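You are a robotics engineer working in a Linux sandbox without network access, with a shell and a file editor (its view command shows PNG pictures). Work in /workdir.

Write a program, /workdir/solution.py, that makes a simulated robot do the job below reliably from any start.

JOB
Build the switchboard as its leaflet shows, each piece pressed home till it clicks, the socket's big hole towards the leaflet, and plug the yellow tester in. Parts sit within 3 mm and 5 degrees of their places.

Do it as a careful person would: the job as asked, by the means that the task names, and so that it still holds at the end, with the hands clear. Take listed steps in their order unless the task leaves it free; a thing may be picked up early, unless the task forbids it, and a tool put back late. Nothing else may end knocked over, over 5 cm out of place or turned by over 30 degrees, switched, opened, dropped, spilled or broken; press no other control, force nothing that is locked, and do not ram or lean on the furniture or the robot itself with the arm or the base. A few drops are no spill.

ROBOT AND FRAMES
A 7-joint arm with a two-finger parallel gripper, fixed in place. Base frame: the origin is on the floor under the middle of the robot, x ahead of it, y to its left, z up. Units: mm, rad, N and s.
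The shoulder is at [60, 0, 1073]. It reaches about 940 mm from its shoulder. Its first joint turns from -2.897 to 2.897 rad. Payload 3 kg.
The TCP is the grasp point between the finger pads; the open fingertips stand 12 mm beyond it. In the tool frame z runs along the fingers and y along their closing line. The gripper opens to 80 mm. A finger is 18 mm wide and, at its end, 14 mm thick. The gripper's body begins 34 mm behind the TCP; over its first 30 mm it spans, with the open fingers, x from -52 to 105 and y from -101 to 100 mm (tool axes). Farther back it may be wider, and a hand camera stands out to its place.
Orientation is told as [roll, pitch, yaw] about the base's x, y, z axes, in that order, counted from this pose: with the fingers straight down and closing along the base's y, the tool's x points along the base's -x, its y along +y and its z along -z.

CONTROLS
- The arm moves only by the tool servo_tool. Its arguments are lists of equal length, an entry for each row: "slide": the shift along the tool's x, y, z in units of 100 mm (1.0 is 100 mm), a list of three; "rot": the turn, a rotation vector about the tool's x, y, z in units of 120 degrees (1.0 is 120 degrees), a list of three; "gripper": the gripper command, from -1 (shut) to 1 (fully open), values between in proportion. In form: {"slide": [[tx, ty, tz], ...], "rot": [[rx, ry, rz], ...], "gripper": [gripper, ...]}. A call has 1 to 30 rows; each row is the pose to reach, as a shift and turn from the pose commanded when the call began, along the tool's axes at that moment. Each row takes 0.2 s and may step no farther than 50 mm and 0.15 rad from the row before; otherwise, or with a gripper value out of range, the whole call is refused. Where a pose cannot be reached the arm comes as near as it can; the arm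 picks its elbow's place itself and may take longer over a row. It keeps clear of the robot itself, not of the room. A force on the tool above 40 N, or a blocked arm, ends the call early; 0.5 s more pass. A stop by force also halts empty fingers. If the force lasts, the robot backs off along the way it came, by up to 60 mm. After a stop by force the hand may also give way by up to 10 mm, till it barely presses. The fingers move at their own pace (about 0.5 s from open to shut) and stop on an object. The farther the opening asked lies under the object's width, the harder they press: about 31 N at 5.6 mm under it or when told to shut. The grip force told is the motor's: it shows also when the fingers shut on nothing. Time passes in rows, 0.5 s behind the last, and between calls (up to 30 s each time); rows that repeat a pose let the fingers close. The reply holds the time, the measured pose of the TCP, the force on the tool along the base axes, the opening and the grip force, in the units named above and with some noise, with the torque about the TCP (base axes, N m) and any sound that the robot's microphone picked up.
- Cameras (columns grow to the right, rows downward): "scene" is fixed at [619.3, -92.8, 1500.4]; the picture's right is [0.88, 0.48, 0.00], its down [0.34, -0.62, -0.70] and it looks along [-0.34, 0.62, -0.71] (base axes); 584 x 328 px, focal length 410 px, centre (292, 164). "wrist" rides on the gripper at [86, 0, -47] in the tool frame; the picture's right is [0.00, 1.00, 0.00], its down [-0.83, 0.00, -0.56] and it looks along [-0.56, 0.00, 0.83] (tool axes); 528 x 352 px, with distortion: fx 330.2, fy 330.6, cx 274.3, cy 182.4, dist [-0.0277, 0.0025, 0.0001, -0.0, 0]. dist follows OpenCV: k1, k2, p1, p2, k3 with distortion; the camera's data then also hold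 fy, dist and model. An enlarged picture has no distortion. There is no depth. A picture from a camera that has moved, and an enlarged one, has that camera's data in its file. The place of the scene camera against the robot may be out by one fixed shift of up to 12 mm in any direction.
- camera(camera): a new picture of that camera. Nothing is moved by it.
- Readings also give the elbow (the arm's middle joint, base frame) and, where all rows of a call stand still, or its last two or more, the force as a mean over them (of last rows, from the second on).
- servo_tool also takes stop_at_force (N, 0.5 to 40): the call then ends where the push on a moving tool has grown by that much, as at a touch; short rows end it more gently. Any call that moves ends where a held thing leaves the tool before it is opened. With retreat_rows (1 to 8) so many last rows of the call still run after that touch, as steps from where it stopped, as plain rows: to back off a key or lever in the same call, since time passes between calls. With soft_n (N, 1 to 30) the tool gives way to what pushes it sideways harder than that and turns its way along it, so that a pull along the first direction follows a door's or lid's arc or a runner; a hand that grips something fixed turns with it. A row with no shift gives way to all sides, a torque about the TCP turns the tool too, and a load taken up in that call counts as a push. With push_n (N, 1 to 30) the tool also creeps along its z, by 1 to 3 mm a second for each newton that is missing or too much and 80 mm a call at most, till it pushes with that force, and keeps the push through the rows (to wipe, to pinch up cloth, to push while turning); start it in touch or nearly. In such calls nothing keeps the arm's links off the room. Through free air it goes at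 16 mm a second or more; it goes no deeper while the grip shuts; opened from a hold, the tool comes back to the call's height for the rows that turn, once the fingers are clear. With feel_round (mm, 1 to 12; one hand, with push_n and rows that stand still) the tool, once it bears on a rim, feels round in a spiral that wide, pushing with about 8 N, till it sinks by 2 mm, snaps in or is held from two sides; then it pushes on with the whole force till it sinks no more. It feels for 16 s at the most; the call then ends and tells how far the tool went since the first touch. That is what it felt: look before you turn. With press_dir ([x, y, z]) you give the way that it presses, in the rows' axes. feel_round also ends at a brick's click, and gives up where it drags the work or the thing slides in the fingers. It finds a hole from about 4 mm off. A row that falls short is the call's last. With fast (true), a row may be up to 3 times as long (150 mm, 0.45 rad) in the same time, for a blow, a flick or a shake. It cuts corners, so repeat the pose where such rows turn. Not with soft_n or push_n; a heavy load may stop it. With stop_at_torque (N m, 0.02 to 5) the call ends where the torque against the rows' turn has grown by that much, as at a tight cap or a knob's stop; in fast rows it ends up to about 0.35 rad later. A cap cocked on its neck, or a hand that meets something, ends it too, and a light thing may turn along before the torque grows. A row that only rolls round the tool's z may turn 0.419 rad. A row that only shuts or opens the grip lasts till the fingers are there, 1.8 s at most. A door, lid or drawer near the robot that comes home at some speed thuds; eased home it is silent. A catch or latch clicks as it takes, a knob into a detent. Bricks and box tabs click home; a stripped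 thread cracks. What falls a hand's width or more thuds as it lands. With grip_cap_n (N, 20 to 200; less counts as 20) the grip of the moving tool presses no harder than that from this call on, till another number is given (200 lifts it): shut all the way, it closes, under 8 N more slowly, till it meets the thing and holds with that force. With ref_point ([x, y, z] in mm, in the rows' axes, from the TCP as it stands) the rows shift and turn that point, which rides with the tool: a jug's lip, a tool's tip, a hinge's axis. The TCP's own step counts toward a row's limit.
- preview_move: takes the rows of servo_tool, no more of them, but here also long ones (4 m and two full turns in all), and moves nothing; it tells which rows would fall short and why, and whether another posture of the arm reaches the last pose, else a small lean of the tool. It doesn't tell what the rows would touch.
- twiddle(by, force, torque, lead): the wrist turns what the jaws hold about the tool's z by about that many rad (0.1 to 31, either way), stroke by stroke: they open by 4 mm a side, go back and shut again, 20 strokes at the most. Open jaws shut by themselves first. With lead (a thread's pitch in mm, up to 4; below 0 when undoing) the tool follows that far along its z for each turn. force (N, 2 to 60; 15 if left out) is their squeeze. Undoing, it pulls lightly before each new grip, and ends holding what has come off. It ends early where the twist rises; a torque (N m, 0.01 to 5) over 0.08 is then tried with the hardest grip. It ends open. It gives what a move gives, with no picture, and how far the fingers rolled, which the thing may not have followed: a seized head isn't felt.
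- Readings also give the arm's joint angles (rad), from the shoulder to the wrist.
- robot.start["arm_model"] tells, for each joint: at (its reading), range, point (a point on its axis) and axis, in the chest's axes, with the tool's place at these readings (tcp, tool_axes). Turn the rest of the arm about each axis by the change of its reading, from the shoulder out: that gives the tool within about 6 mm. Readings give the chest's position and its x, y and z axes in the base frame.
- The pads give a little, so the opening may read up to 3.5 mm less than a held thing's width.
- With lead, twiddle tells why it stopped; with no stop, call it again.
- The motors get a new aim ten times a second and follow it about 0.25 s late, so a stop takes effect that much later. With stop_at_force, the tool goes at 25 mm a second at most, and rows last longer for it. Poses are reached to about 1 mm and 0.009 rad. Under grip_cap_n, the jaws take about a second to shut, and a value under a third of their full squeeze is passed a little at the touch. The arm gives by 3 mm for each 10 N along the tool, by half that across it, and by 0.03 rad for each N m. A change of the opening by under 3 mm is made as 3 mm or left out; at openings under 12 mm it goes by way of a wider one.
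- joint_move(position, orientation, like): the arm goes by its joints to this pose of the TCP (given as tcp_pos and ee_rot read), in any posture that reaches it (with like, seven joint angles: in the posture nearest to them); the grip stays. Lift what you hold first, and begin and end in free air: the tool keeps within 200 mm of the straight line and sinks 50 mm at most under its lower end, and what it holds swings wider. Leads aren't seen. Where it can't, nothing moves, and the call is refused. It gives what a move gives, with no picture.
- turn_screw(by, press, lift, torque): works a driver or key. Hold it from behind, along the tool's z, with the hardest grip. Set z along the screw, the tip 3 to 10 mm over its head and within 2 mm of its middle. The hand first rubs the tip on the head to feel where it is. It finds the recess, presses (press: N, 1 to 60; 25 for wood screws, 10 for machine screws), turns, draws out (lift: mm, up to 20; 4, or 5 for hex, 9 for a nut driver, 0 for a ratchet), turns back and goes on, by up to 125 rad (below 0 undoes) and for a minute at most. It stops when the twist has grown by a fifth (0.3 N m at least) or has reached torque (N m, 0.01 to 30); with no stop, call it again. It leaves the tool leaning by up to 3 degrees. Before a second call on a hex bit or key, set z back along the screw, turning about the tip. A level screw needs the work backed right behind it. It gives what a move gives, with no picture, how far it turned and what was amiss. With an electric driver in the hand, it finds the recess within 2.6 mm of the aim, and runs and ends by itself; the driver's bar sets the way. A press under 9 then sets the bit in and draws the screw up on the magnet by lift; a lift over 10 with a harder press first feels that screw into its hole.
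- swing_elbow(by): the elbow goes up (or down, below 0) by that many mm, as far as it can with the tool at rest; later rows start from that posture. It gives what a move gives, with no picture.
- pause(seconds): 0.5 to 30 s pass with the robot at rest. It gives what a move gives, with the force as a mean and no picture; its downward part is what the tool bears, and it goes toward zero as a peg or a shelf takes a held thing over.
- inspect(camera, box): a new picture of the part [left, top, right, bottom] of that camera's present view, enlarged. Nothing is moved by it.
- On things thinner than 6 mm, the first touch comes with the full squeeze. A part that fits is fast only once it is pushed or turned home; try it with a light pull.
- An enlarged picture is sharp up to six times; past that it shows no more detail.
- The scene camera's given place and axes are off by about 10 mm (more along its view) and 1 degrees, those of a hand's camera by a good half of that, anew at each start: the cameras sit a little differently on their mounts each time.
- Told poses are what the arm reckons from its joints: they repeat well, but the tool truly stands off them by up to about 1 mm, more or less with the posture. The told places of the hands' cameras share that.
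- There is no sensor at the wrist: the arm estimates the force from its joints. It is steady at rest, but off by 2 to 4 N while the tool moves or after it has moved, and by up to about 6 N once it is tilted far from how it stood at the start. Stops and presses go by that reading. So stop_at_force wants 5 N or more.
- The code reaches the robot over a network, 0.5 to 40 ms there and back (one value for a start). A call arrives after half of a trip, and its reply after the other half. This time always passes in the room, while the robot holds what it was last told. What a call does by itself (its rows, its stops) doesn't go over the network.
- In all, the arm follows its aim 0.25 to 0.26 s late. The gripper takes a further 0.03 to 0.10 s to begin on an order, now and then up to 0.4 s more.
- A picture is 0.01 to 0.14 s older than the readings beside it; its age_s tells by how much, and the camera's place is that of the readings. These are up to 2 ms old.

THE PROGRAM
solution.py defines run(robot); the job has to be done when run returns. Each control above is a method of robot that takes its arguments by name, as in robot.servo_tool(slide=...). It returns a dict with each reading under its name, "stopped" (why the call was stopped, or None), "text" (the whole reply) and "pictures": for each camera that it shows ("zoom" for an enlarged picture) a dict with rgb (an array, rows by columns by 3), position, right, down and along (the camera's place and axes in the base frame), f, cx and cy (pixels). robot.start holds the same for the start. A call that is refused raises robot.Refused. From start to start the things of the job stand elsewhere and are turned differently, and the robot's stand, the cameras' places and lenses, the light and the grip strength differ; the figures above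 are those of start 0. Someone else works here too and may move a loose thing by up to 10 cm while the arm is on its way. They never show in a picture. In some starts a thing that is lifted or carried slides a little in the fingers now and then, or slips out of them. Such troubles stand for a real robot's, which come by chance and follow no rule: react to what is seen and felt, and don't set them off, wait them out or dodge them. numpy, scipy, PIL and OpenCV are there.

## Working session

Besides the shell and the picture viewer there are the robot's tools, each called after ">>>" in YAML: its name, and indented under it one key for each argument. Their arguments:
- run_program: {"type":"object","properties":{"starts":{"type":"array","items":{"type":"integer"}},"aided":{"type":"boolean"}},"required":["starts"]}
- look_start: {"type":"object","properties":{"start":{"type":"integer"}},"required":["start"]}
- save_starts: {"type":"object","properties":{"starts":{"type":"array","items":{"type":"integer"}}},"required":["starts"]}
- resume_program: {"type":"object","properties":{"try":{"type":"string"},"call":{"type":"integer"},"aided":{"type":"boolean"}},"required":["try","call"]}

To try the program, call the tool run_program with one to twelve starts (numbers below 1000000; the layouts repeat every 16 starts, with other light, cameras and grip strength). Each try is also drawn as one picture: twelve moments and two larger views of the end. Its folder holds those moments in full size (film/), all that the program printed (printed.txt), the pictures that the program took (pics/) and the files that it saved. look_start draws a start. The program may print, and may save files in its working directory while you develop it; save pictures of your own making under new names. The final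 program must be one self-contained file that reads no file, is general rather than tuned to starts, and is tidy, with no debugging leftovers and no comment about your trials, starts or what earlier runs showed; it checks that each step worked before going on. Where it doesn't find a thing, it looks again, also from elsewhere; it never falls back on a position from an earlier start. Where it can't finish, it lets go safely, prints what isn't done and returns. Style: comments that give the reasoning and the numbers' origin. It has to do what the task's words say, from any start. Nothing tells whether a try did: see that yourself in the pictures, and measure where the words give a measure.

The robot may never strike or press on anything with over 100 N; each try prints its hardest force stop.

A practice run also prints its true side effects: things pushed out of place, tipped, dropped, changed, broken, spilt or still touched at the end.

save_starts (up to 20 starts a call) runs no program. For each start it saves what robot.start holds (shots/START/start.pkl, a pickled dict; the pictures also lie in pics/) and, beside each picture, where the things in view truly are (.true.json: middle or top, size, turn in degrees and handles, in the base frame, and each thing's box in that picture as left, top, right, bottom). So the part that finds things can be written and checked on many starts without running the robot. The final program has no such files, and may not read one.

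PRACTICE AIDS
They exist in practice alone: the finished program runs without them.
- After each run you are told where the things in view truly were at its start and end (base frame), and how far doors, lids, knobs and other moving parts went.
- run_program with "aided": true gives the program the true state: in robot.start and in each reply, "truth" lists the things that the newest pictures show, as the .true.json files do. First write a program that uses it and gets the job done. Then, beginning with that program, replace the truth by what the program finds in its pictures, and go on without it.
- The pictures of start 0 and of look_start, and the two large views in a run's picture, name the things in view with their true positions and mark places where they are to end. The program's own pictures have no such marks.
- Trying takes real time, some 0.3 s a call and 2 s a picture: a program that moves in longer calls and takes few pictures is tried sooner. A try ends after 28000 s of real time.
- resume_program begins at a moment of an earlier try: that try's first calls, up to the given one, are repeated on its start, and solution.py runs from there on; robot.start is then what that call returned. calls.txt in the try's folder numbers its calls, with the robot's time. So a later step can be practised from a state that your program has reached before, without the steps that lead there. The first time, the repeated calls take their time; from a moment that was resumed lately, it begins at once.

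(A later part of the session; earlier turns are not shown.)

```bash
cd /workdir; cat src/c_fit.py src/d0_box.py
```

```text
# ======================================================================
# Fitting shapes to the edges in pictures
# ======================================================================
class Lens:
    """How a camera truly sits and focuses, relative to what is told of it."""
    SPREAD = np.array([6, 6, 8, 0.012, 0.012, 0.012, 0.01])     # as stated: some 6 mm, half a degree

    def __init__(self):
        self.error = np.zeros(7)        # shift, turn (the camera's axes), relative focal length

    @property
    def offset(self):
        return pose(self.error[:3], rotmat(self.error[3:6]))


class View:
    """One picture without distortion; `screens` are the (shape, pose) pairs of the hand in it."""

    def __init__(self, picture, lens, screens=()):
        self.rgb = np.asarray(picture['rgb'])
        self.smooth = cv2.GaussianBlur(self.rgb.astype(np.float32), (0, 0), 0.9)
        axes = np.column_stack([picture[k] for k in ('right', 'down', 'along')])
        self.told = pose(picture['position'], Rotation.from_matrix(axes).as_matrix())
        self.told_f = float(picture['f'])
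        self.centre = np.array([picture['cx'], picture['cy']], float) - 0.5
        self.size = np.array(self.rgb.shape[1::-1])
        self.lens, self.screens = lens, list(screens)

    @property
    def T(self):
        return self.told @ self.lens.offset

    @property
    def eye(self):
        return self.T[:3, 3]

    @property
    def f(self):
        return self.told_f * (1 + self.lens.error[6])

    def project(self, points):
        c = apply(inv(self.T), points)
        return c[..., :2] / np.maximum(c[..., 2:], 1.0) * self.f + self.centre

    def scale(self, points):
        """Pixels per mm at the points."""
        return self.f / np.maximum(apply(inv(self.T), points)[..., 2], 1.0)

    def shows(self, points, border=0):
        uv = self.project(points)
        return ((uv >= border) & (uv <= self.size - 1 - border)).all(-1)

    def ray(self, uv):
        xy = (np.asarray(uv, float) - self.centre) / self.f
        return unit(np.concatenate([xy, np.ones_like(xy[..., :1])], -1) @ self.T[:3, :3].T)

    def on_level(self, uv, z):
        """The points at height z that show at the pixels uv."""
        ray = self.ray(uv)
        return self.eye + ray * ((z - self.eye[2]) / np.minimum(ray[..., 2:], -1e-6))


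def hidden(points, eye, things):
    """Which points are behind one of the (shape, pose) pairs, seen from the eye."""
    mask = np.zeros(len(points), bool)
    rays = unit(points - eye)
    for shape, T in things:
        middle = apply(T, shape.middle) - eye
        near = ~mask & (np.linalg.norm(np.cross(rays, middle), axis=1) < shape.radius)
        if near.any():
            back = inv(T)
            mask[near] = shape.blocks(apply(back, points[near]), apply(back, eye))
    return mask


def seen_edges(view, shape, T, others=()):
    """Indices of the shape's edge points that the view shows."""
    eye = apply(inv(T), view.eye)
    towards = unit(eye - shape.points)
    face1, face2 = (shape.n1 * towards).sum(1), (shape.n2 * towards).sum(1)
    keep = np.where(shape.sharp, np.maximum(face1, face2) > 0.02, face1 * face2 < 0)
    keep &= np.abs((shape.tangents * towards).sum(1)) < 0.95
    index = np.flatnonzero(keep & view.shows(apply(T, shape.points), 4))
    index = index[~shape.blocks(shape.points[index], eye)]
    return index[~hidden(apply(T, shape.points[index]), view.eye, list(others) + view.screens)]


def edge_candidates(view, points, halves, reach):
    """Search across each edge piece (middle, half vector) for steps of colour.

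    Gives the pixels, the normals, and the offsets (mm) and strengths of the three best steps.
    """
    uv = view.project(points)
    along = view.project(points + halves) - uv
    normal = unit(along[:, ::-1] * [1, -1])
    scale = view.scale(points)
    span = np.maximum(reach * scale, 2.0)
    n = int(np.clip(span.max() * 1.4, 4, 40))
    steps = np.linspace(-1, 1, 2 * n + 1)[None] * (span[:, None] + 1)
    taps = np.linspace(-0.8, 0.8, 5)
    grid = (uv[:, None, None] + steps[:, :, None, None] * normal[:, None, None]
            + taps[None, None, :, None] * along[:, None, None]).astype(np.float32)
    grid = grid.reshape(len(uv), -1, 2)
    profile = cv2.remap(view.smooth, grid[..., 0], grid[..., 1], cv2.INTER_LINEAR,
                        borderMode=cv2.BORDER_REPLICATE).reshape(len(uv), -1, 5, 3).mean(2)
    pitch = (steps[:, 1] - steps[:, 0])[:, None, None]
    slope = np.gradient(profile, axis=1) / pitch / (profile.mean((1, 2), keepdims=True) + 15)
    grey = slope.mean(2, keepdims=True)
    # A change of hue counts more than one of brightness, which shadows make too.
    strength = np.sqrt(grey[..., 0] ** 2 + 6 * ((slope - grey) ** 2).mean(2))
    left, mid, right = strength[:, :-2], strength[:, 1:-1], strength[:, 2:]
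    peaks = np.where((mid > left) & (mid >= right), mid, 0)
    exact = steps[:, 1:-1] + pitch[:, 0] * np.clip(
        0.5 * (right - left) / np.maximum(2 * mid - left - right, 1e-9), -0.5, 0.5)
    best = np.argsort(-peaks, axis=1)[:, :3]
    offsets = np.take_along_axis(exact, best, 1) / scale[:, None]
    return uv, normal, offsets, np.take_along_axis(peaks, best, 1)


class Fit:
    """A shape's pose that is being fitted; `spread` says how far it may stray from the guess
    (mm along and rad about the base's axes, about the shape's middle)."""

    def __init__(self, shape, T, spread=(20, 20, 20, 0.5, 0.5, 0.5)):
        self.shape, self.T, self.guess = shape, T.copy(), T.copy()
        self.spread = np.array(spread, float)
        self.support = 0.0      # share of the shown edges that lie on a step in the picture
        self.shown = 0.0        # mm of edge that the pictures show

    def strayed(self):
        return np.r_[apply(self.T, self.shape.middle) - apply(self.guess, self.shape.middle),
                     rotvec(self.T[:3, :3] @ self.guess[:3, :3].T)]

    def nudge(self, step):
        middle = apply(self.T, self.shape.middle)
        self.T = pose(middle + step[:3], rotmat(step[3:])) @ pose(-middle) @ self.T


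class Matches:
    """One shape's edge points in one view, with the steps found across them."""
    CLEAR_STEP = 0.02           # relative change per pixel; the grain gives about a quarter of it

    def __init__(self, view, fit, index, reach):
        self.view, self.fit, self.index = view, fit, index
        shape = fit.shape
        points = apply(fit.T, shape.points[index])
        halves = (shape.tangents[index] * shape.lengths[index, None] / 2) @ fit.T[:3, :3].T
        self.uv, self.normal, self.offsets, strength = edge_candidates(view, points, halves, reach)
        self.scale = view.scale(points)
        self.lengths = shape.lengths[index]
        self.clear = strength ** 2 / (strength ** 2 + self.CLEAR_STEP ** 2)
        self.trust = self.clear * np.sqrt(strength / (strength[:, :1] + 1e-9))

    def residuals(self, width):
        """Distance (mm) to the likeliest step, and its weight."""
        now = self.view.project(apply(self.fit.T, self.fit.shape.points[self.index]))
        gaps = self.offsets - (((now - self.uv) * self.normal).sum(1) / self.scale)[:, None]
        width = np.maximum(width, 0.5 / self.scale)[:, None]
        weights = self.trust / (1 + (gaps / width) ** 2) ** 2
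        best = weights.argmax(1)[:, None]
        return np.take_along_axis(gaps, best, 1)[:, 0], np.take_along_axis(weights, best, 1)[:, 0]

    def slopes(self):
        """How the residuals change with the shape's pose and with the lens's error."""
        T = self.view.T
        points = apply(self.fit.T, self.fit.shape.points[self.index])
        c = apply(inv(T), points)
        g = np.column_stack([self.normal, -(self.normal * c[:, :2]).sum(1) / c[:, 2]])
        world = g @ T[:3, :3].T
        arm = points - apply(self.fit.T, self.fit.shape.middle)
        return (np.hstack([world, np.cross(arm, world)]),
                np.column_stack([-g, -np.cross(c, g), (self.normal * c[:, :2]).sum(1)]))


def fit_edges(fits, views, reaches=(3.0, 1.5, 0.8), others=(), lens=None):
    """Move the shapes (and with `lens` the camera's mount) till their edges meet the pictures'.

    Robust Gauss-Newton; the search across the edges narrows with each entry of `reaches` (mm).
    """
    n = 6 * len(fits)
    matches = []
    for reach in reaches:
        matches = []
        for view, (k, fit) in itertools.product(views, enumerate(fits)):
            rest = [(f.shape, f.T) for f in fits if f is not fit] + list(others)
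            index = seen_edges(view, fit.shape, fit.T, rest)
            if len(index) >= 4:
                matches.append((k, Matches(view, fit, index, reach)))
        for width in reach * np.array([1.0, 0.7, 0.5, 0.35, 0.3]):
            stiffness = 1 / np.concatenate([f.spread for f in fits] + [Lens.SPREAD]) ** 2
            strayed = np.concatenate([f.strayed() for f in fits] + [lens.error if lens else np.zeros(7)])
            H, b = np.diag(stiffness), -stiffness * strayed
            for k, m in matches:
                gaps, weights = m.residuals(width)
                J = np.zeros((len(gaps), n + 7))
                J[:, 6 * k:6 * k + 6], of_lens = m.slopes()
                if m.view.lens is lens:
                    J[:, n:] = of_lens
                weights = weights * m.lengths / 3 / np.maximum(2 * width, 1 / m.scale) ** 2
                H += J.T @ (J * weights[:, None])
                b += J.T @ (weights * gaps)
            step = np.linalg.solve(H, b)
            for k, fit in enumerate(fits):
                fit.nudge(step[6 * k:6 * k + 6])
            if lens:
                lens.error += step[n:]
    for k, fit in enumerate(fits):
        own = [m for j, m in matches if j == k]
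        fit.shown = sum(m.lengths.sum() for m in own)
        fit.support = sum(m.residuals(0.6)[1] @ m.lengths for m in own) / max(fit.shown, 1)
    return matches
# ======================================================================
# Finding the box, with no colour calibration yet
# ======================================================================
def level_map(view, image, T, xs, ys):
    """The image (one of the view's size) laid onto the plane z = 0 of T, and where it has data."""
    H = np.array([[view.f, 0, view.centre[0]], [0, view.f, view.centre[1]], [0, 0, 1]]) @ (inv(view.T) @ T)[:3]
    u, v, w = (h[0] * xs + h[1] * ys[:, None] + h[3] for h in H)
    u, v = (u / np.maximum(w, 1)).astype(np.float32), (v / np.maximum(w, 1)).astype(np.float32)
    valid = (w > 1) & (u >= 0) & (v >= 0) & (u <= view.size[0] - 1) & (v <= view.size[1] - 1)
    return cv2.remap(image, u, v, cv2.INTER_LINEAR, borderMode=cv2.BORDER_REPLICATE), valid


def whiteness(rgb):
    """High on the bright, neutral box; low on the warm, darker table, whatever the colour cast."""
    log = np.log(rgb + 8)
    return (log[..., 2] - log[..., 0] + 0.4 * log[..., 1]).astype(np.float32)


def box_guesses(view, rim_z, centre, half, count):
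    """Poses at which the box's outline is a step from white to not white all round, with their scores.

    A side that faces the camera ends at the wall's foot, any other at the rim.
    """
    cell, found = 3.5, []
    xs = np.arange(-half, half, cell)
    white = whiteness(view.smooth)
    for yaw in deg(np.arange(0, 180, 3)):
        T = pose((*centre[:2], rim_z)) @ turn('z', yaw)
        eye = apply(inv(T), view.eye)
        levels = [level_map(view, white, raised(T, dz), xs, xs) for dz in (0, -39)]
        pieces = []
        # In cells the box's half sizes are 34 (along x, axis 1) and 12 (along y, axis 0).
        for axis, reach, places in ((0, 12, (-22, 0, 22)), (1, 34, (0,))):
            strips = [np.where(valid, cv2.blur(flat, (21, 1) if axis == 0 else (1, 21)), np.nan) for flat, valid in levels]
            for sign in (1, -1):
                steps = [np.roll(s, -sign * (reach - 1), axis) - np.roll(s, -sign * (reach + 1), axis) for s in strips]
                facing = sign * (eye[1 - axis] - np.expand_dims(xs, 1 - axis)) > reach * cell
                step = np.nan_to_num(np.clip(np.where(facing, steps[1], steps[0]), -0.2, 0.45), nan=0.1)
                pieces += [np.roll(step, k, 1 - axis) for k in places]
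        flat = levels[0][0]
        patchy = np.sqrt(np.maximum(cv2.blur(flat ** 2, (64, 20)) - cv2.blur(flat, (64, 20)) ** 2, 0))
        score = (np.mean(pieces, 0) - 0.5 * patchy).astype(np.float32)
        peaks = (score == cv2.dilate(score, np.ones((15, 15)))) & (score > 0.12)
        found += [(score[i, j], T @ shift(xs[j], xs[i])) for i, j in zip(*np.nonzero(peaks))]
    guesses = []
    for score, T in sorted(found, key=lambda f: -f[0]):
        if len(guesses) < count and all(apart(T, other)[0] > 40 for _, other in guesses):
            guesses.append((score, T))
    return guesses


def find_box(view, rim_z, centre, half):
    """The best fit of the box within `half` mm of the centre and its score, from 0 to 1."""
    best, best_score = None, 0.0
    for outline, T in box_guesses(view, rim_z, centre, half, 3):
        if T[:2, 1] @ T[:2, 3] < 0:         # the leaflet stands on the side away from the robot
            T = T @ turn('z', np.pi)
        fit = Fit(BOX, T, (20, 20, 10, 0.01, 0.01, 0.1))
        fit_edges([fit], [view], (5, 3, 2))
        score = outline / 0.45 * min(fit.support / 0.5, 1)
        if score > best_score:
            best, best_score = fit.T, score
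    return best, best_score


def peg_pixel(view, guess):
    """Where a dark dot with white all round shows within 22 mm of the guessed point, or None."""
    xs = np.arange(-32, 32.1, 0.5)
    grey, valid = level_map(view, view.smooth.mean(2), pose(guess), xs, xs)
    grey = cv2.GaussianBlur(grey, (0, 0), 2)
    around = np.min([np.roll(grey, (int(round(y)), int(round(x))), (0, 1)) for x, y, _ in ring(13, 0)], axis=0)
    dot = (around - grey) * (np.hypot(xs, xs[:, None]) < 22) * ndimage.binary_erosion(valid, iterations=14)
    if dot.max() < 0.2 * np.percentile(grey, 90):
        return None
    blobs = ndimage.label(dot > 0.5 * dot.max())[0]
    i, j = ndimage.center_of_mass(blobs == blobs.flat[dot.argmax()])
    return view.project(guess + [xs[0] + 0.5 * j, xs[0] + 0.5 * i, 0])


def calibrate(views, guess, lens):
    """The box's pose and the hand camera's mount, from views of the box from several sides.

    The box's many parallel edges allow false fits a few mm apart, so its two pegs come first.
    The views are taken in one by one, so that each new one is already predicted well.
    """
    x, sightings = np.r_[guess[:3, 3], heading(guess[:3, 0]), lens.error], []
    first, spread = x.copy(), np.r_[20, 20, 20, 0.05, Lens.SPREAD]

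    def box(x):
        return pose(x[:3]) @ turn('z', x[3])

    def misfit(x):
        lens.error = x[4:].copy()
        return np.concatenate([(view.project(apply(box(x), peg)) - uv) / 0.7 for view, peg, uv in sightings]
                              + [(x - first) / spread])

    for view, peg in itertools.product(views, [(*peg, 2.0) for peg in PEGS]):
        uv = peg_pixel(view, apply(box(x), peg))
        if uv is not None:
            sightings.append((view, peg, uv))
            x = least_squares(misfit, x, loss='soft_l1', x_scale=spread).x
            lens.error = x[4:].copy()
    fit = Fit(BOX, box(x), (20, 20, 20, 0.002, 0.002, 0.1))
    fit_edges([fit], views, (2.5, 1.5, 0.8, 0.8), lens=lens)
    return fit
```

```bash
cd /workdir; cat src/d1_colour.py src/d2_find.py
```

```text
# ======================================================================
# Colours
# ======================================================================
# Measured against the box's white: log(R/G), log(B/G), log brightness, and the spreads of
# saturation, hue and brightness. Shade moves the brightness a lot and the hue hardly at all.
MATERIALS = {'table': (0.14, -0.22, -0.75, 0.045, 0.022, 0.55), 'wood': (0.27, -0.36, -0.95, 0.06, 0.03, 0.5),
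             'brown': (0.26, -0.14, -0.95, 0.07, 0.035, 0.4), 'dark': (-0.03, 0.055, -1.15, 0.055, 0.025, 0.4),
             'white': (0.004, -0.01, -0.15, 0.03, 0.022, 0.33), 'blue': (-0.37, 0.48, -0.9, 0.19, 0.08, 0.5),
             'green': (-0.58, -0.4, -0.8, 0.22, 0.09, 0.5), 'red': (0.95, -0.12, -0.9, 0.26, 0.13, 0.5),
             'yellow': (0.21, -1.05, -0.6, 0.28, 0.06, 0.5), 'orange': (0.54, -0.66, -1.0, 0.2, 0.08, 0.4)}
# Small features take on some of the colour round them.
BLENDS = {'brass': ('yellow', 'orange', 'wood'), 'glass': ('red', 'orange')}
LABEL = {name: k for k, name in enumerate([*MATERIALS, *BLENDS, 'hole'])}
NOTHING = 255


def box_white(views, board):
    """The colour of the box's rim in this light and to this camera."""
    spots = apply(board, [(x, y, 0) for x in (-113, -101, 101, 113) for y in (-30, -15, 34)])
    samples = []
    for view in views:
        u, v = view.project(spots[view.shows(spots, 2) & ~hidden(spots, view.eye, view.screens)]).round().astype(int).T
        samples.append(view.smooth[v, u])
    return np.median(np.vstack(samples), axis=0)


def classify(view, white):
    """Note on the view how likely each pixel is to show each material."""
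    rgb = view.smooth / white.astype(np.float32)
    log, light = np.log(rgb + 0.03), np.log(rgb.mean(2) + 0.03)
    red, blue = log[..., 0] - log[..., 1], log[..., 2] - log[..., 1]
    odds = []
    for a, b, l, saturation, hue, brightness in MATERIALS.values():
        cos, sin = unit(np.array([a, b])).tolist()
        gap = ((((red - a) * cos + (blue - b) * sin) / saturation) ** 2
               + (((blue - b) * cos - (red - a) * sin) / hue) ** 2 + ((light - l) / brightness) ** 2)
        odds.append((1 + gap / 6) ** -4.5 / np.sqrt(saturation * hue * brightness))    # long tails
    odds = np.array(odds, np.float32)
    odds /= odds.sum(0)
    # A hole is whatever is much darker than its surroundings.
    hole = np.clip((cv2.dilate(light, np.ones((9, 9))) - light - 0.2) * 2, 0, 1)
    blends = [sum(odds[LABEL[name]] for name in names) for names in BLENDS.values()]
    view.odds = [*odds, *blends, np.maximum(hole, odds[LABEL['dark']])]
    view.covered = cv2.dilate(np.uint8(labels(view, view.screens) != NOTHING), np.ones((13, 13))) > 0
    return view


def paint(image, shape, eye, pixels):
    """Draw the shape's labels as seen from the eye; `pixels` maps the shape's points to the image's.

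    All shapes are stacked along their z, which gives the order of drawing.
    """
    patches = [(s.corners, s.colour) for s in shape.solids]
    for corners, colour in patches + shape.marks if eye[2] > shape.middle[2] else patches[::-1]:
        outline = cv2.convexHull(np.round(pixels(corners) * 16).clip(-1e6, 1e6).astype(np.int32))
        cv2.fillConvexPoly(image, outline, LABEL[colour], shift=4)
    return image


def labels(view, things):
    """The picture that the (shape, pose) pairs would give, as labels."""
    image = np.full(view.rgb.shape[:2], NOTHING, np.uint8)
    for shape, T in things:
        if (apply(inv(view.T) @ T, shape.corners)[:, 2] > 5).all():
            paint(image, shape, apply(inv(T), view.eye), lambda points: view.project(apply(T, points)))
    return image


class Evidence:
    """What a view says for each colour, from -1 to 1, once the known things are accounted for."""
    # Strong colours are rarely there by chance, so they count more.
    WEIGHT = np.array([{'blue': 2, 'green': 2, 'red': 2, 'orange': 4, 'glass': 4}.get(name, 1) for name in LABEL],
                      np.float32)

    def __init__(self, view, known):
        self.view, self.known = view, known
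        self.behind = [labels(view, [thing]) for thing in known]
        self.maps = {}

    def of(self, label):
        if label not in self.maps:
            expected = cv2.dilate(np.uint8(np.any([image == label for image in self.behind], axis=0)), np.ones((3, 3)))
            weights = 2 * self.view.odds[label] - 1
            self.maps[label] = np.where(expected, np.minimum(weights, 0), weights) * ~self.view.covered
        return self.maps[label]

    def weigh(self, shape, T):
        """Evidence (mm2) that the shape is at this pose, and the most there could be."""
        image = labels(self.view, [(shape, T)])
        v, u = np.nonzero((image != NOTHING) & ~self.view.covered)
        stride = len(u) // 1500 + 1
        v, u = v[::stride], u[::stride]
        middle = apply(T, shape.middle)
        front = hidden(self.view.on_level(np.column_stack([u, v]), middle[2]), self.view.eye, self.known)
        v, u = v[~front], u[~front]
        own, area = image[v, u], stride / self.view.scale(middle) ** 2
        total = sum(self.WEIGHT[k] * self.of(k)[v[own == k], u[own == k]].sum() for k in np.unique(own))
        return total * area, self.WEIGHT[own].sum() * area


# ======================================================================
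# Finding loose parts
# ======================================================================
def resting(shape, R):
    """The shape turned by R, its middle over the origin and its lowest corner at height 0."""
    T = R @ pose(-shape.middle)
    return raised(T, -apply(T, shape.corners)[:, 2].min())


def spun(R, step, period=360):
    return [turn('z', angle) @ R for angle in deg(np.arange(0, period, step))]


# A module lies on the edges of its plate and its foot, 86 degrees from upright. The tester's
# pins differ in length by 4.7 mm, so it stands on them 12 degrees aslant.
LYING, ON_PINS = deg(86), turn('x', deg(11.9))
LEVEL, OVERTURNED = np.eye(4), turn('y', np.pi)
MODULE_TURNS = (spun(LEVEL, 12, 180) + spun(turn('y', LYING), 12) + spun(turn('x', LYING), 15)
                + spun(OVERTURNED, 15, 180))
TURNS = {GRID: spun(LEVEL, 3), COVER: spun(LEVEL, 3, 180), PIN_BLOCK: spun(LEVEL, 10),
         SOCKET: spun(LEVEL, 10) + spun(OVERTURNED, 10, 90)
         + [R for spin in spun(LEVEL, 90) for R in spun(turn('y', LYING) @ spin, 15)],
         TESTER: spun(LEVEL, 30) + spun(ON_PINS, 30) + spun(OVERTURNED, 60) + spun(turn('y', deg(28)), 30)
         + [R for spin in spun(LEVEL, 90) for R in spun(turn('y', deg(90)) @ spin, 20)]}
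KEY_COLOURS = {GRID: ['dark'], COVER: ['brown'], TESTER: ['yellow'], PIN_BLOCK: ['wood'], SOCKET: ['white'],
               LAMP: ['green'], POWER: ['red'], BELL: ['blue'], SWITCH: ['white'], BREAKER: ['orange', 'dark']}


def seeds(shape, evidence, plane, xs, ys):
    """Points of the plane's raster where the views agree on a patch of the shape's telling colour."""
    cell = xs[1] - xs[0]
    for colour in KEY_COLOURS[shape]:
        total, count = 0.0, 0.5
        for e in evidence:
            flat, valid = level_map(e.view, np.maximum(e.of(LABEL[colour]), 0), plane, xs, ys)
            total, count = total + flat * valid, count + valid
        patch = cv2.GaussianBlur((total / count).astype(np.float32), (0, 0), shape.radius / 3 / cell)
        size = int(shape.radius * 1.3 / cell) | 1
        i, j = np.nonzero((patch == cv2.dilate(patch, np.ones((size, size)))) & (patch > 0.005))
        for k in np.argsort(-patch[i, j])[:4]:
            if patch[i[k], j[k]] > 0.35 * patch.max():
                yield apply(plane, (xs[j[k]], ys[i[k]], 0))


def matches(shape, evidence, spot, floor):
    """Slide the shape's pictures, one for each way it may lie on the floor, over the views round the spot."""
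    cell, slack, half_height = (3.0, 40, shape.middle[2]) if shape in (GRID, COVER) else (2.0, 11, 14)
    n = int(shape.radius * 1.25 / cell)
    xs = np.arange(-n - slack, n + slack + 1) * cell
    plane = pose((*spot[:2], floor + half_height))
    grid = apply(plane, np.stack([*np.meshgrid(xs[::2], xs[::2]), np.zeros((len(xs[::2]),) * 2)], -1))
    used = sorted({LABEL[s.colour] for s in shape.solids} | {LABEL[colour] for _, colour in shape.marks})
    windows = []
    for e in evidence:
        if e.view.shows(plane[:3, 3], -shape.radius / 2):
            front = hidden(grid.reshape(-1, 3), e.view.eye, e.known).reshape(grid.shape[:2])
            flats = [level_map(e.view, e.of(k), plane, xs, xs) for k in used]
            shown = flats[0][1] & ~front.repeat(2, 0).repeat(2, 1)[:len(xs), :len(xs)]
            window = np.dstack([flat * shown for flat, _ in flats]).astype(np.float32)
            windows.append((np.maximum(window, 0).sum(), e.view.eye - plane[:3, 3], window))
    found = []
    for R in TURNS.get(shape, MODULE_TURNS) if windows else ():
        T = raised(resting(shape, R), -half_height)
        score = 0.0
        for _, eye, window in sorted(windows, key=lambda w: -w[0])[:4]:
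            def pixels(points):
                p = apply(T, points)
                return (eye + (p - eye) * eye[2] / (eye[2] - p[:, 2:]))[:, :2] / cell + n
            image = paint(np.full((2 * n + 1,) * 2, NOTHING, np.uint8), shape, apply(inv(T), eye), pixels)
            template = (image[..., None] == used) * Evidence.WEIGHT[used]
            score = score + cv2.matchTemplate(window, template, cv2.TM_CCORR)
        i, j = np.unravel_index(score.argmax(), score.shape)
        found.append((score[i, j], plane @ shift((j - slack) * cell, (i - slack) * cell) @ T))
    return found


class Sighting:
    """A pose fitted to the views' edges, and how well colours and edges bear it out."""

    def __init__(self, shape, guess, evidence, spread=(8, 8, 5, 0.15, 0.15, 0.2), reaches=(4, 2, 1)):
        middle = apply(guess, shape.middle)
        evidence = [e for e in evidence if e.view.shows(middle, -shape.radius * e.view.scale(middle) / 2)]
        evidence = sorted(evidence, key=lambda e: -e.view.scale(middle))[:5]
        fit = Fit(shape, guess, spread)
        if evidence:
            fit_edges([fit], [e.view for e in evidence], reaches, evidence[0].known)
        self.T, self.support = fit.T, fit.support
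        self.weight, self.area = np.sum([(0, 0)] + [e.weigh(shape, fit.T) for e in evidence], axis=0)
        self.share = self.weight / (self.area + 100)
        self.score = self.weight * self.support

    @property
    def sound(self):
        return self.share > 0.3 and self.support > 0.2


def alike(shape, A, B):
    """Whether two poses are one, but for the spin of a round part."""
    distance, angle = apart(A, B)
    return distance < 8 and (angle_between(A[:3, 2], B[:3, 2]) < 0.17 if shape is TESTER else angle < 0.3)


def find_part(shape, evidence, spots, floor):
    """The best sighting of the shape resting on the floor near one of the spots, or None."""
    guesses = sorted((m for spot in spots for m in matches(shape, evidence, spot, floor)), key=lambda m: -m[0])
    tried = []
    for score, T in guesses:
        if len(tried) < 8 and score > 0.7 * guesses[0][0] and not any(alike(shape, T, other) for other in tried):
            tried.append(T)
    if shape is COVER:      # it lies on its rest, or hangs off it at either end or side
        hanging = [raised(resting(shape, turn(axis, angle)), -REST_HEIGHT[COVER] - dz) for dz in (0, 2)
                   for axis, angle in (('x', 0), ('x', 0.07), ('x', -0.07), ('y', 0.04), ('y', -0.04))]
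        tried = tried[:2] + [T @ other for T in tried[:1] for other in hanging]
    if shape is TESTER:     # first its round body, then which end has the pins and how it is spun
        bodies = sorted((Sighting(TESTER_BODY, T, evidence) for T in tried), key=lambda s: -s.score)[:2]
        tried = [body.T @ flip @ spin for body in bodies for spin in spun(LEVEL, 12)
                 for flip in (LEVEL, shift(z=TESTER_TOP) @ OVERTURNED)]
        tried = sorted(tried, key=lambda T: -Sighting(shape, T, evidence, reaches=()).weight)[:8]
    best = max((Sighting(shape, T, evidence) for T in tried), key=lambda s: s.score, default=None)
    if best and shape is not TESTER:    # only small features tell the spins apart, so each gets its own fit
        spins = spun(LEVEL, 90 if shape is SOCKET else 180)
        best = max((Sighting(shape, best.T @ spin, evidence, reaches=(2.5, 1.5, 1)) for spin in spins), key=lambda s: s.score)
    return best
```

```bash
cd /workdir; cat src/e_arm.py src/f_scene.py
```

```text
# ======================================================================
# The arm's kinematics and bulk
# ======================================================================
DOWN = np.diag([-1.0, 1.0, -1.0, 1.0])      # the tool's axes at roll = pitch = yaw = 0
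TIP = 12.0                                  # the fingertips beyond the TCP
PAD = 3.0                                   # the pads' middle beyond the TCP


def tool_pose(reading):
    return pose(reading['tcp_pos'], Rotation.from_euler('xyz', reading['ee_rot']).as_matrix()) @ DOWN


def turns(axis, angles):
    """Rotation matrices for an array of angles."""
    i, j = {'y': (2, 0), 'z': (0, 1)}[axis]
    R = np.zeros(np.shape(angles) + (3, 3)) + np.eye(3)
    R[..., i, i] = R[..., j, j] = np.cos(angles)
    R[..., j, i] = np.sin(angles)
    R[..., i, j] = -R[..., j, i]
    return R


class Arm:
    """Joints turn about z, y, z, y, z, y, z of the upright arm; lengths come from arm_model."""
    AXES = 'zyzyzyz'
    # Balls (x, y, z, radius) round the elbow, the forearm with its bulge, and the wrist.
    BALLS = {3: [(0, 0, 0, 90), (-82, 0, 90, 70)],
             4: [(0, 0, -230, 65), (0, 60, -160, 45), (0, 85, -90, 45), (0, 70, 0, 65)],
             5: [(0, 0, 0, 62), (-88, 0, 15, 55), (-88, 0, -40, 58)]}

    def __init__(self, start):
        model = start['arm_model']
        points, axes = np.array(model['point'] + [model['tcp']], float), np.array(model['axis'], float)
        for i in range(6, -1, -1):          # turn every joint back to zero, from the hand inwards
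            R = rotmat(-unit(axes[i]) * model['at'][i])
            points[i + 1:] = (points[i + 1:] - points[i]) @ R.T + points[i]
        self.shoulder = points[0] + start['chest position']
        self.links = np.diff(points, axis=0) * [1, 0, 1]
        self.upper = points[3] - points[1]
        self.fore = points[5] - points[3]
        self.hand = points[7] - points[5]
        self.limits = np.array(model['range'], float)

    def frames(self, q):
        """The seven links' frames and the tool's."""
        T, frames = pose(self.shoulder), []
        for axis, angle, link in zip(self.AXES, q, self.links):
            frames.append(T @ turn(axis, angle))
            T = frames[-1] @ pose(link)
        return frames + [T]

    def balls(self, q):
        frames = self.frames(q)
        return np.array([[*apply(frames[k], b[:3]), b[3]] for k, balls in self.BALLS.items() for b in balls])

    def postures(self, T):
        """Joint angles that reach the tool pose, in closed form for a sweep of the last joint."""
        q7 = np.tile(np.arange(*self.limits[6], 0.025), 2)
        branch = np.repeat([1, -1], len(q7) // 2)
        R6 = T[:3, :3] @ turns('z', -q7)
        reach = T[:3, 3] - R6 @ self.hand - self.shoulder
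        a, b = np.linalg.norm(self.upper), np.linalg.norm(self.fore)
        stretched = np.arctan2(self.upper[0], self.upper[2]) - np.arctan2(self.fore[0], self.fore[2])
        with np.errstate(invalid='ignore'):
            q4 = stretched + np.arccos(((reach ** 2).sum(1) - a * a - b * b) / (2 * a * b))
            v4 = turns('y', -q4) @ self.upper + self.fore
            v6 = np.einsum('nji,nj->ni', R6, reach)
            q6 = wrap(branch * np.arccos(v4[:, 2] / np.hypot(v6[:, 0], v6[:, 2])) - np.arctan2(v6[:, 0], v6[:, 2]))
            u = np.einsum('nij,nj->ni', turns('y', q6), v6)
            q5 = wrap(np.arctan2(0, v4[:, 0]) - np.arctan2(u[:, 1], u[:, 0]))
            R3 = R6 @ turns('y', -q6) @ turns('z', -q5) @ turns('y', -q4)
            q1, q3 = np.arctan2(R3[:, 1, 2], R3[:, 0, 2]), np.arctan2(R3[:, 2, 1], -R3[:, 2, 0])
            q2 = np.arccos(np.clip(R3[:, 2, 2], -1, 1))
            q = np.vstack([np.column_stack([q1, q2, q3, q4, q5, q6, q7]),
                           np.column_stack([wrap(q1 + np.pi), -q2, wrap(q3 + np.pi), q4, q5, q6, q7])])
            # Keep 0.12 rad from the stops, and the elbow bent enough for a sound force reading.
            ok = ((q > self.limits[:, 0] + 0.12) & (q < self.limits[:, 1] - 0.12)).all(1)
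            return q[ok & (q[:, 3] > stretched + 0.25) & (np.abs(q[:, 2]) < 1.4)]

    def strain(self, q):
        """How awkward postures are: elbow aside, forearm rolled, near a stop or stretched."""
        room = np.minimum(q - self.limits[:, 0], self.limits[:, 1] - q)
        return (q[..., 2] ** 2 + 0.15 * q[..., 4] ** 2 + 8 * (np.maximum(0.45 - room, 0) ** 2).sum(-1)
                + 4 * np.maximum(1.1 - q[..., 3], 0) ** 2)


def skin(solids, spacing):
    """Points all over the solids' surfaces, about `spacing` mm apart."""
    points = []
    for solid in solids:
        for a, b, c in solid.corners[ConvexHull(solid.corners).simplices]:
            n = int(max(np.linalg.norm(b - a), np.linalg.norm(c - a), np.linalg.norm(c - b)) / spacing * 1.5) + 1
            i, j = np.triu_indices(n + 1)
            points.append(a + np.outer(i / n, b - a) + np.outer((n - j) / n, c - a))
    points = np.vstack(points)
    thinned = points[np.unique(np.floor(points / spacing), axis=0, return_index=True)[1]]
    return np.vstack([thinned] + [s.corners for s in solids])


# The hand in tool axes: stated sizes, completed from pictures and from touching a table with it.
# The finger is the one on +y, with its pad at y = 0.
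FINGER = Shape([Solid(rect(9, 7.25, TIP, y=7.25) + rect(10.5, 13.25, -24, y=13.25) + rect(10.5, 13.25, -36, y=13.25))])
HAND = Shape([Solid(rect(19, 98, -34) + rect(26, 102, -64) + rect(32, 104, -100) + rect(32, 104, -150)),
              brick(-53, -25, -45, 45, -90, -44),                                     # block on its back
              Solid([(x, y, z) for x, z in ((99, -42), (74, -54), (90, -78), (107, -62)) for y in (-14, 14)]),
              Solid([(x, y, z) for x, z in ((85, -60), (90, -75), (25, -82), (25, -100)) for y in (-7, 7)]),
              lathe([(47, -100), (47, -165)], 'white')], step=50)
FINGER_SKIN, HAND_SKIN = skin(FINGER.solids, 3.5), skin(HAND.solids, 7.0)
CAMERA = pose((86, 0, -47), np.column_stack([(0, 1, 0), (-0.8271, 0, -0.562), (-0.562, 0, 0.8271)]))


def finger_poses(opening):
    return [turn('z', a) @ shift(y=opening / 2) for a in (0, np.pi)]


def finger_points(opening):
    return np.vstack([apply(T, FINGER_SKIN) for T in finger_poses(opening)])


def hand_points(opening):
    return np.vstack([finger_points(opening), HAND_SKIN])


class Terrain:
    """Heights of all that stands on the table, on a raster in the table's frame.

    A pose that is clear of it can always be left, and reached, straight up.
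    """
    CELL = 1.5
    XS, YS = np.arange(-520, 720, CELL), np.arange(-640, 420, CELL)
    MARGINS = (1.5, 3.0, 4.5, 7.5, 12.0, 18.0)
    BARE = -1000.0
    BOWL = np.vstack([ring(1, 0, n=12), ring(0.7, -0.7, n=8), [(0, 0, -1)]])    # a ball's lower half

    def __init__(self, table, heights=None, things=()):
        self.table, self.back = table, inv(table)
        self.heights = (np.full((len(self.YS), len(self.XS)), self.BARE, np.float32)
                        if heights is None else heights.copy())
        for shape, T in things:
            for solid in shape.solids:
                self._draw(solid, self.back @ T)
        self.grown, grown, last = [], self.heights, 0.0
        for margin in self.MARGINS:
            size = 2 * int(round((margin - last) / self.CELL)) + 1
            grown, last = cv2.dilate(grown, cv2.getStructuringElement(cv2.MORPH_ELLIPSE, (size, size))), margin
            self.grown.append(grown)

    def _draw(self, solid, T):
        i, j = self.cells(apply(T, solid.corners))
        rows, cols = slice(i.min(), i.max() + 1), slice(j.min(), j.max() + 1)
        normals = solid.planes[:, :3] @ T[:3, :3].T
        offsets = solid.planes[:, 3] - normals @ T[:3, 3] - 0.4
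        nz = np.where(np.abs(normals[:, 2]) < 1e-6, 1e-6, normals[:, 2])
        z = -(self.XS[cols, None] * normals[:, 0] + self.YS[rows, None, None] * normals[:, 1] + offsets) / nz
        top, bottom = z[..., nz > 0].min(-1), z[..., nz < 0].max(-1)
        self.heights[rows, cols] = np.maximum(self.heights[rows, cols], np.where(top > bottom, top, self.BARE))

    @classmethod
    def cells(cls, local):
        return tuple(np.clip((local[..., k] - axis[0]) / cls.CELL + 0.5, 0, len(axis) - 1).astype(int)
                     for k, axis in ((1, cls.YS), (0, cls.XS)))

    def height_at(self, points):
        """The top of what stands under the points, in the base frame."""
        return self.table[2, 3] + np.maximum(self.heights[self.cells(apply(self.back, points))], 0)

    def room(self, points, T=np.eye(4)):
        """The largest margin (mm) that the points keep from all things; the bare table is none of them."""
        local = apply(self.back @ T, points)
        cells, z, kept = self.cells(local), local[:, 2], 0.0
        for margin, grown in zip(self.MARGINS, self.grown):
            if (grown[cells] + 0.7 * margin > z).any():
                break
            kept = margin
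        return kept

    def lowest(self, points, T=np.eye(4)):
        """The height of the lowest point over the table."""
        return float((points @ T[2, :3]).min() + T[2, 3] - self.table[2, 3])

    def clears_balls(self, balls, margin=10.0):
        points = (balls[:, None, :3] + (balls[:, None, 3:] + margin) * self.BOWL).reshape(-1, 3)
        return bool((points[:, 2] > self.height_at(points)).all())



# ======================================================================
# What is where
# ======================================================================
class Part:
    """One loose thing: its shape, where it belongs on the board, and where it was last seen."""

    def __init__(self, name, shape, seat=None):
        self.name, self.shape, self.seat = name, shape, seat
        self.T = None
        self.mounted = False

    @property
    def middle(self):
        return apply(self.T, self.shape.middle)


def kit():
    """The parts in the leaflet's order; the slots run from the LIGHTS end, the socket takes two."""
    modules = [('first light switch', SWITCH), ('second light switch', SWITCH), ('bell button', BELL),
               ('circuit breaker', BREAKER), ('pilot lamp', LAMP), ('power switch', POWER)]
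    foot = GRID_TOP - FLANGE[0]
    return ([Part('grid', GRID, np.eye(4))]
            + [Part(name, shape, shift((k - 3.5) * PITCH, 0, foot)) for k, (name, shape) in enumerate(modules)]
            + [Part('socket', SOCKET, shift(3 * PITCH, 0, foot)), Part('cover', COVER, np.eye(4)),
               Part('tester', TESTER, shift(3 * PITCH, 0, foot + FLANGE[1]))])


class Scene:
    """The board, the parts, the walls and a map of all else that stands on the table."""
    LEAFLET_SLOPE = 265 / 193           # its height over its depth
    UNKNOWN = 60.0                      # the height allowed for what is no part of the kit

    def __init__(self, board):
        self.board = board
        self.parts = kit()
        self.block = Part('pin block', PIN_BLOCK)
        self.white = None
        self.rest = None                # the middle of the higher of the two rests
        # Till the table has been mapped, keep over the box and the way to it.
        self.wall, self.leaflet = -260.0, 140.0
        self.clutter = np.full((len(Terrain.YS), len(Terrain.XS)), 75, np.float32)

    @property
    def table(self):
        return raised(self.board, -BOX_HEIGHT)

    def things(self, without=()):
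        """The (shape, pose) pairs of the box and of the parts whose places are known."""
        return [(BOX, self.board)] + [(part.shape, part.T) for part in self.parts + [self.block]
                                      if part.T is not None and part not in without]

    def terrain(self, without=(), extra=()):
        x, y = np.meshgrid(Terrain.XS, Terrain.YS)
        heights = np.where(y > self.leaflet, np.maximum(self.clutter, (y - self.leaflet) * self.LEAFLET_SLOPE + 5),
                           self.clutter)
        heights[(x < self.wall) | (y > self.leaflet + 195)] = 2000
        return Terrain(self.table, heights.astype(np.float32), self.things(without) + list(extra))

    def evidence(self, views, without=()):
        return [Evidence(view, self.things(without)) for view in views]

    def _flat(self, view, image):
        flat, valid = level_map(view, np.float32(image), self.table, Terrain.XS, Terrain.YS)
        return flat, valid & (level_map(view, np.uint8(view.covered), self.table, Terrain.XS, Terrain.YS)[0] == 0)

    def find_walls(self, views):
        """The wall and the leaflet begin where no view shows table any more."""
        table = np.max([np.prod(self._flat(view, view.odds[LABEL['table']]), axis=0) for view in views], axis=0) > 0.6
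        columns = table[(Terrain.YS > -300) & (Terrain.YS < 150)].mean(0) > 0.15
        rows = table[:, np.abs(Terrain.XS) < 120].mean(1) > 0.15
        self.wall, self.leaflet = Terrain.XS[columns].min(), Terrain.YS[rows & (Terrain.YS < 250)].max()

    def locate(self, part, views, near=None):
        """Look for the part in the views, all over the table or only near a point."""
        evidence = self.evidence(views, [part])
        xs, ys = np.arange(self.wall + 10, 460, 3.0), np.arange(-360, self.leaflet - 8, 3.0)
        floor = self.table[2, 3] + REST_HEIGHT.get(part.shape, 0)
        spots = [near] if near is not None else list(seeds(part.shape, evidence, raised(self.table, 16), xs, ys))
        best = find_part(part.shape, evidence, spots, floor)
        return best if best and best.sound else None

    def locate_all(self, views):
        """Big and strongly coloured parts first: what they explain can't be taken for another."""
        loose = sorted((part for part in self.parts + [self.block] if not part.mounted),
                       key=lambda part: list(KEY_COLOURS).index(part.shape))
        for part in loose:
            part.T = None
        for part in loose:
            sighting = self.locate(part, views)
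            part.T = sighting and sighting.T
        if self.rest is None and self.parts[0].T is not None:
            self.rest = apply(inv(self.table), self.parts[0].middle)

    def map_clutter(self, views):
        """Heights for what is neither bare table nor a known thing."""
        votes, hidden_by_known = [], False
        for view in views:
            known = cv2.dilate(np.uint8(labels(view, self.things()) != NOTHING), np.ones((5, 5)))
            known, valid = self._flat(view, known)
            hidden_by_known |= valid & (known > 0)
            # Near the brown cover and base, the table takes on their glow and looks like wood.
            groups = [('table',), ('wood', 'orange', 'brown'), ('white',), tuple(MATERIALS)]
            votes.append([cv2.blur(self._flat(view, sum(view.odds[LABEL[name]] for name in group))[0], (3, 3))
                          * (valid & (known == 0)) for group in groups])
        table, wood, white, seen = np.max(votes, axis=0)
        # The tape across the table is white but flat.
        across = (Terrain.YS > -300) & (Terrain.YS < self.leaflet)
        tape = ndimage.binary_dilation((white[across] > 0.3).sum(0) > 0.5 * (seen[across] > 0.5).sum(0) + 30, iterations=3)
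        bare = (table > 0.45) | ((seen < 0.5) & hidden_by_known) | (tape & (white + table > 0.4))
        low = ndimage.binary_opening(~bare, np.ones((4, 4)))
        tall = ndimage.binary_opening(low & (table + wood < 0.6), np.ones((6, 6)))
        x, y = np.meshgrid(Terrain.XS, Terrain.YS)
        by_grid = np.hypot(x - self.rest[0], y - self.rest[1]) < 105 if self.rest is not None else True
        wooden = np.where(by_grid, REST_HEIGHT[GRID], REST_HEIGHT[COVER])
        self.clutter = np.where(tall, self.UNKNOWN, np.where(low, wooden, Terrain.BARE)).astype(np.float32)
```

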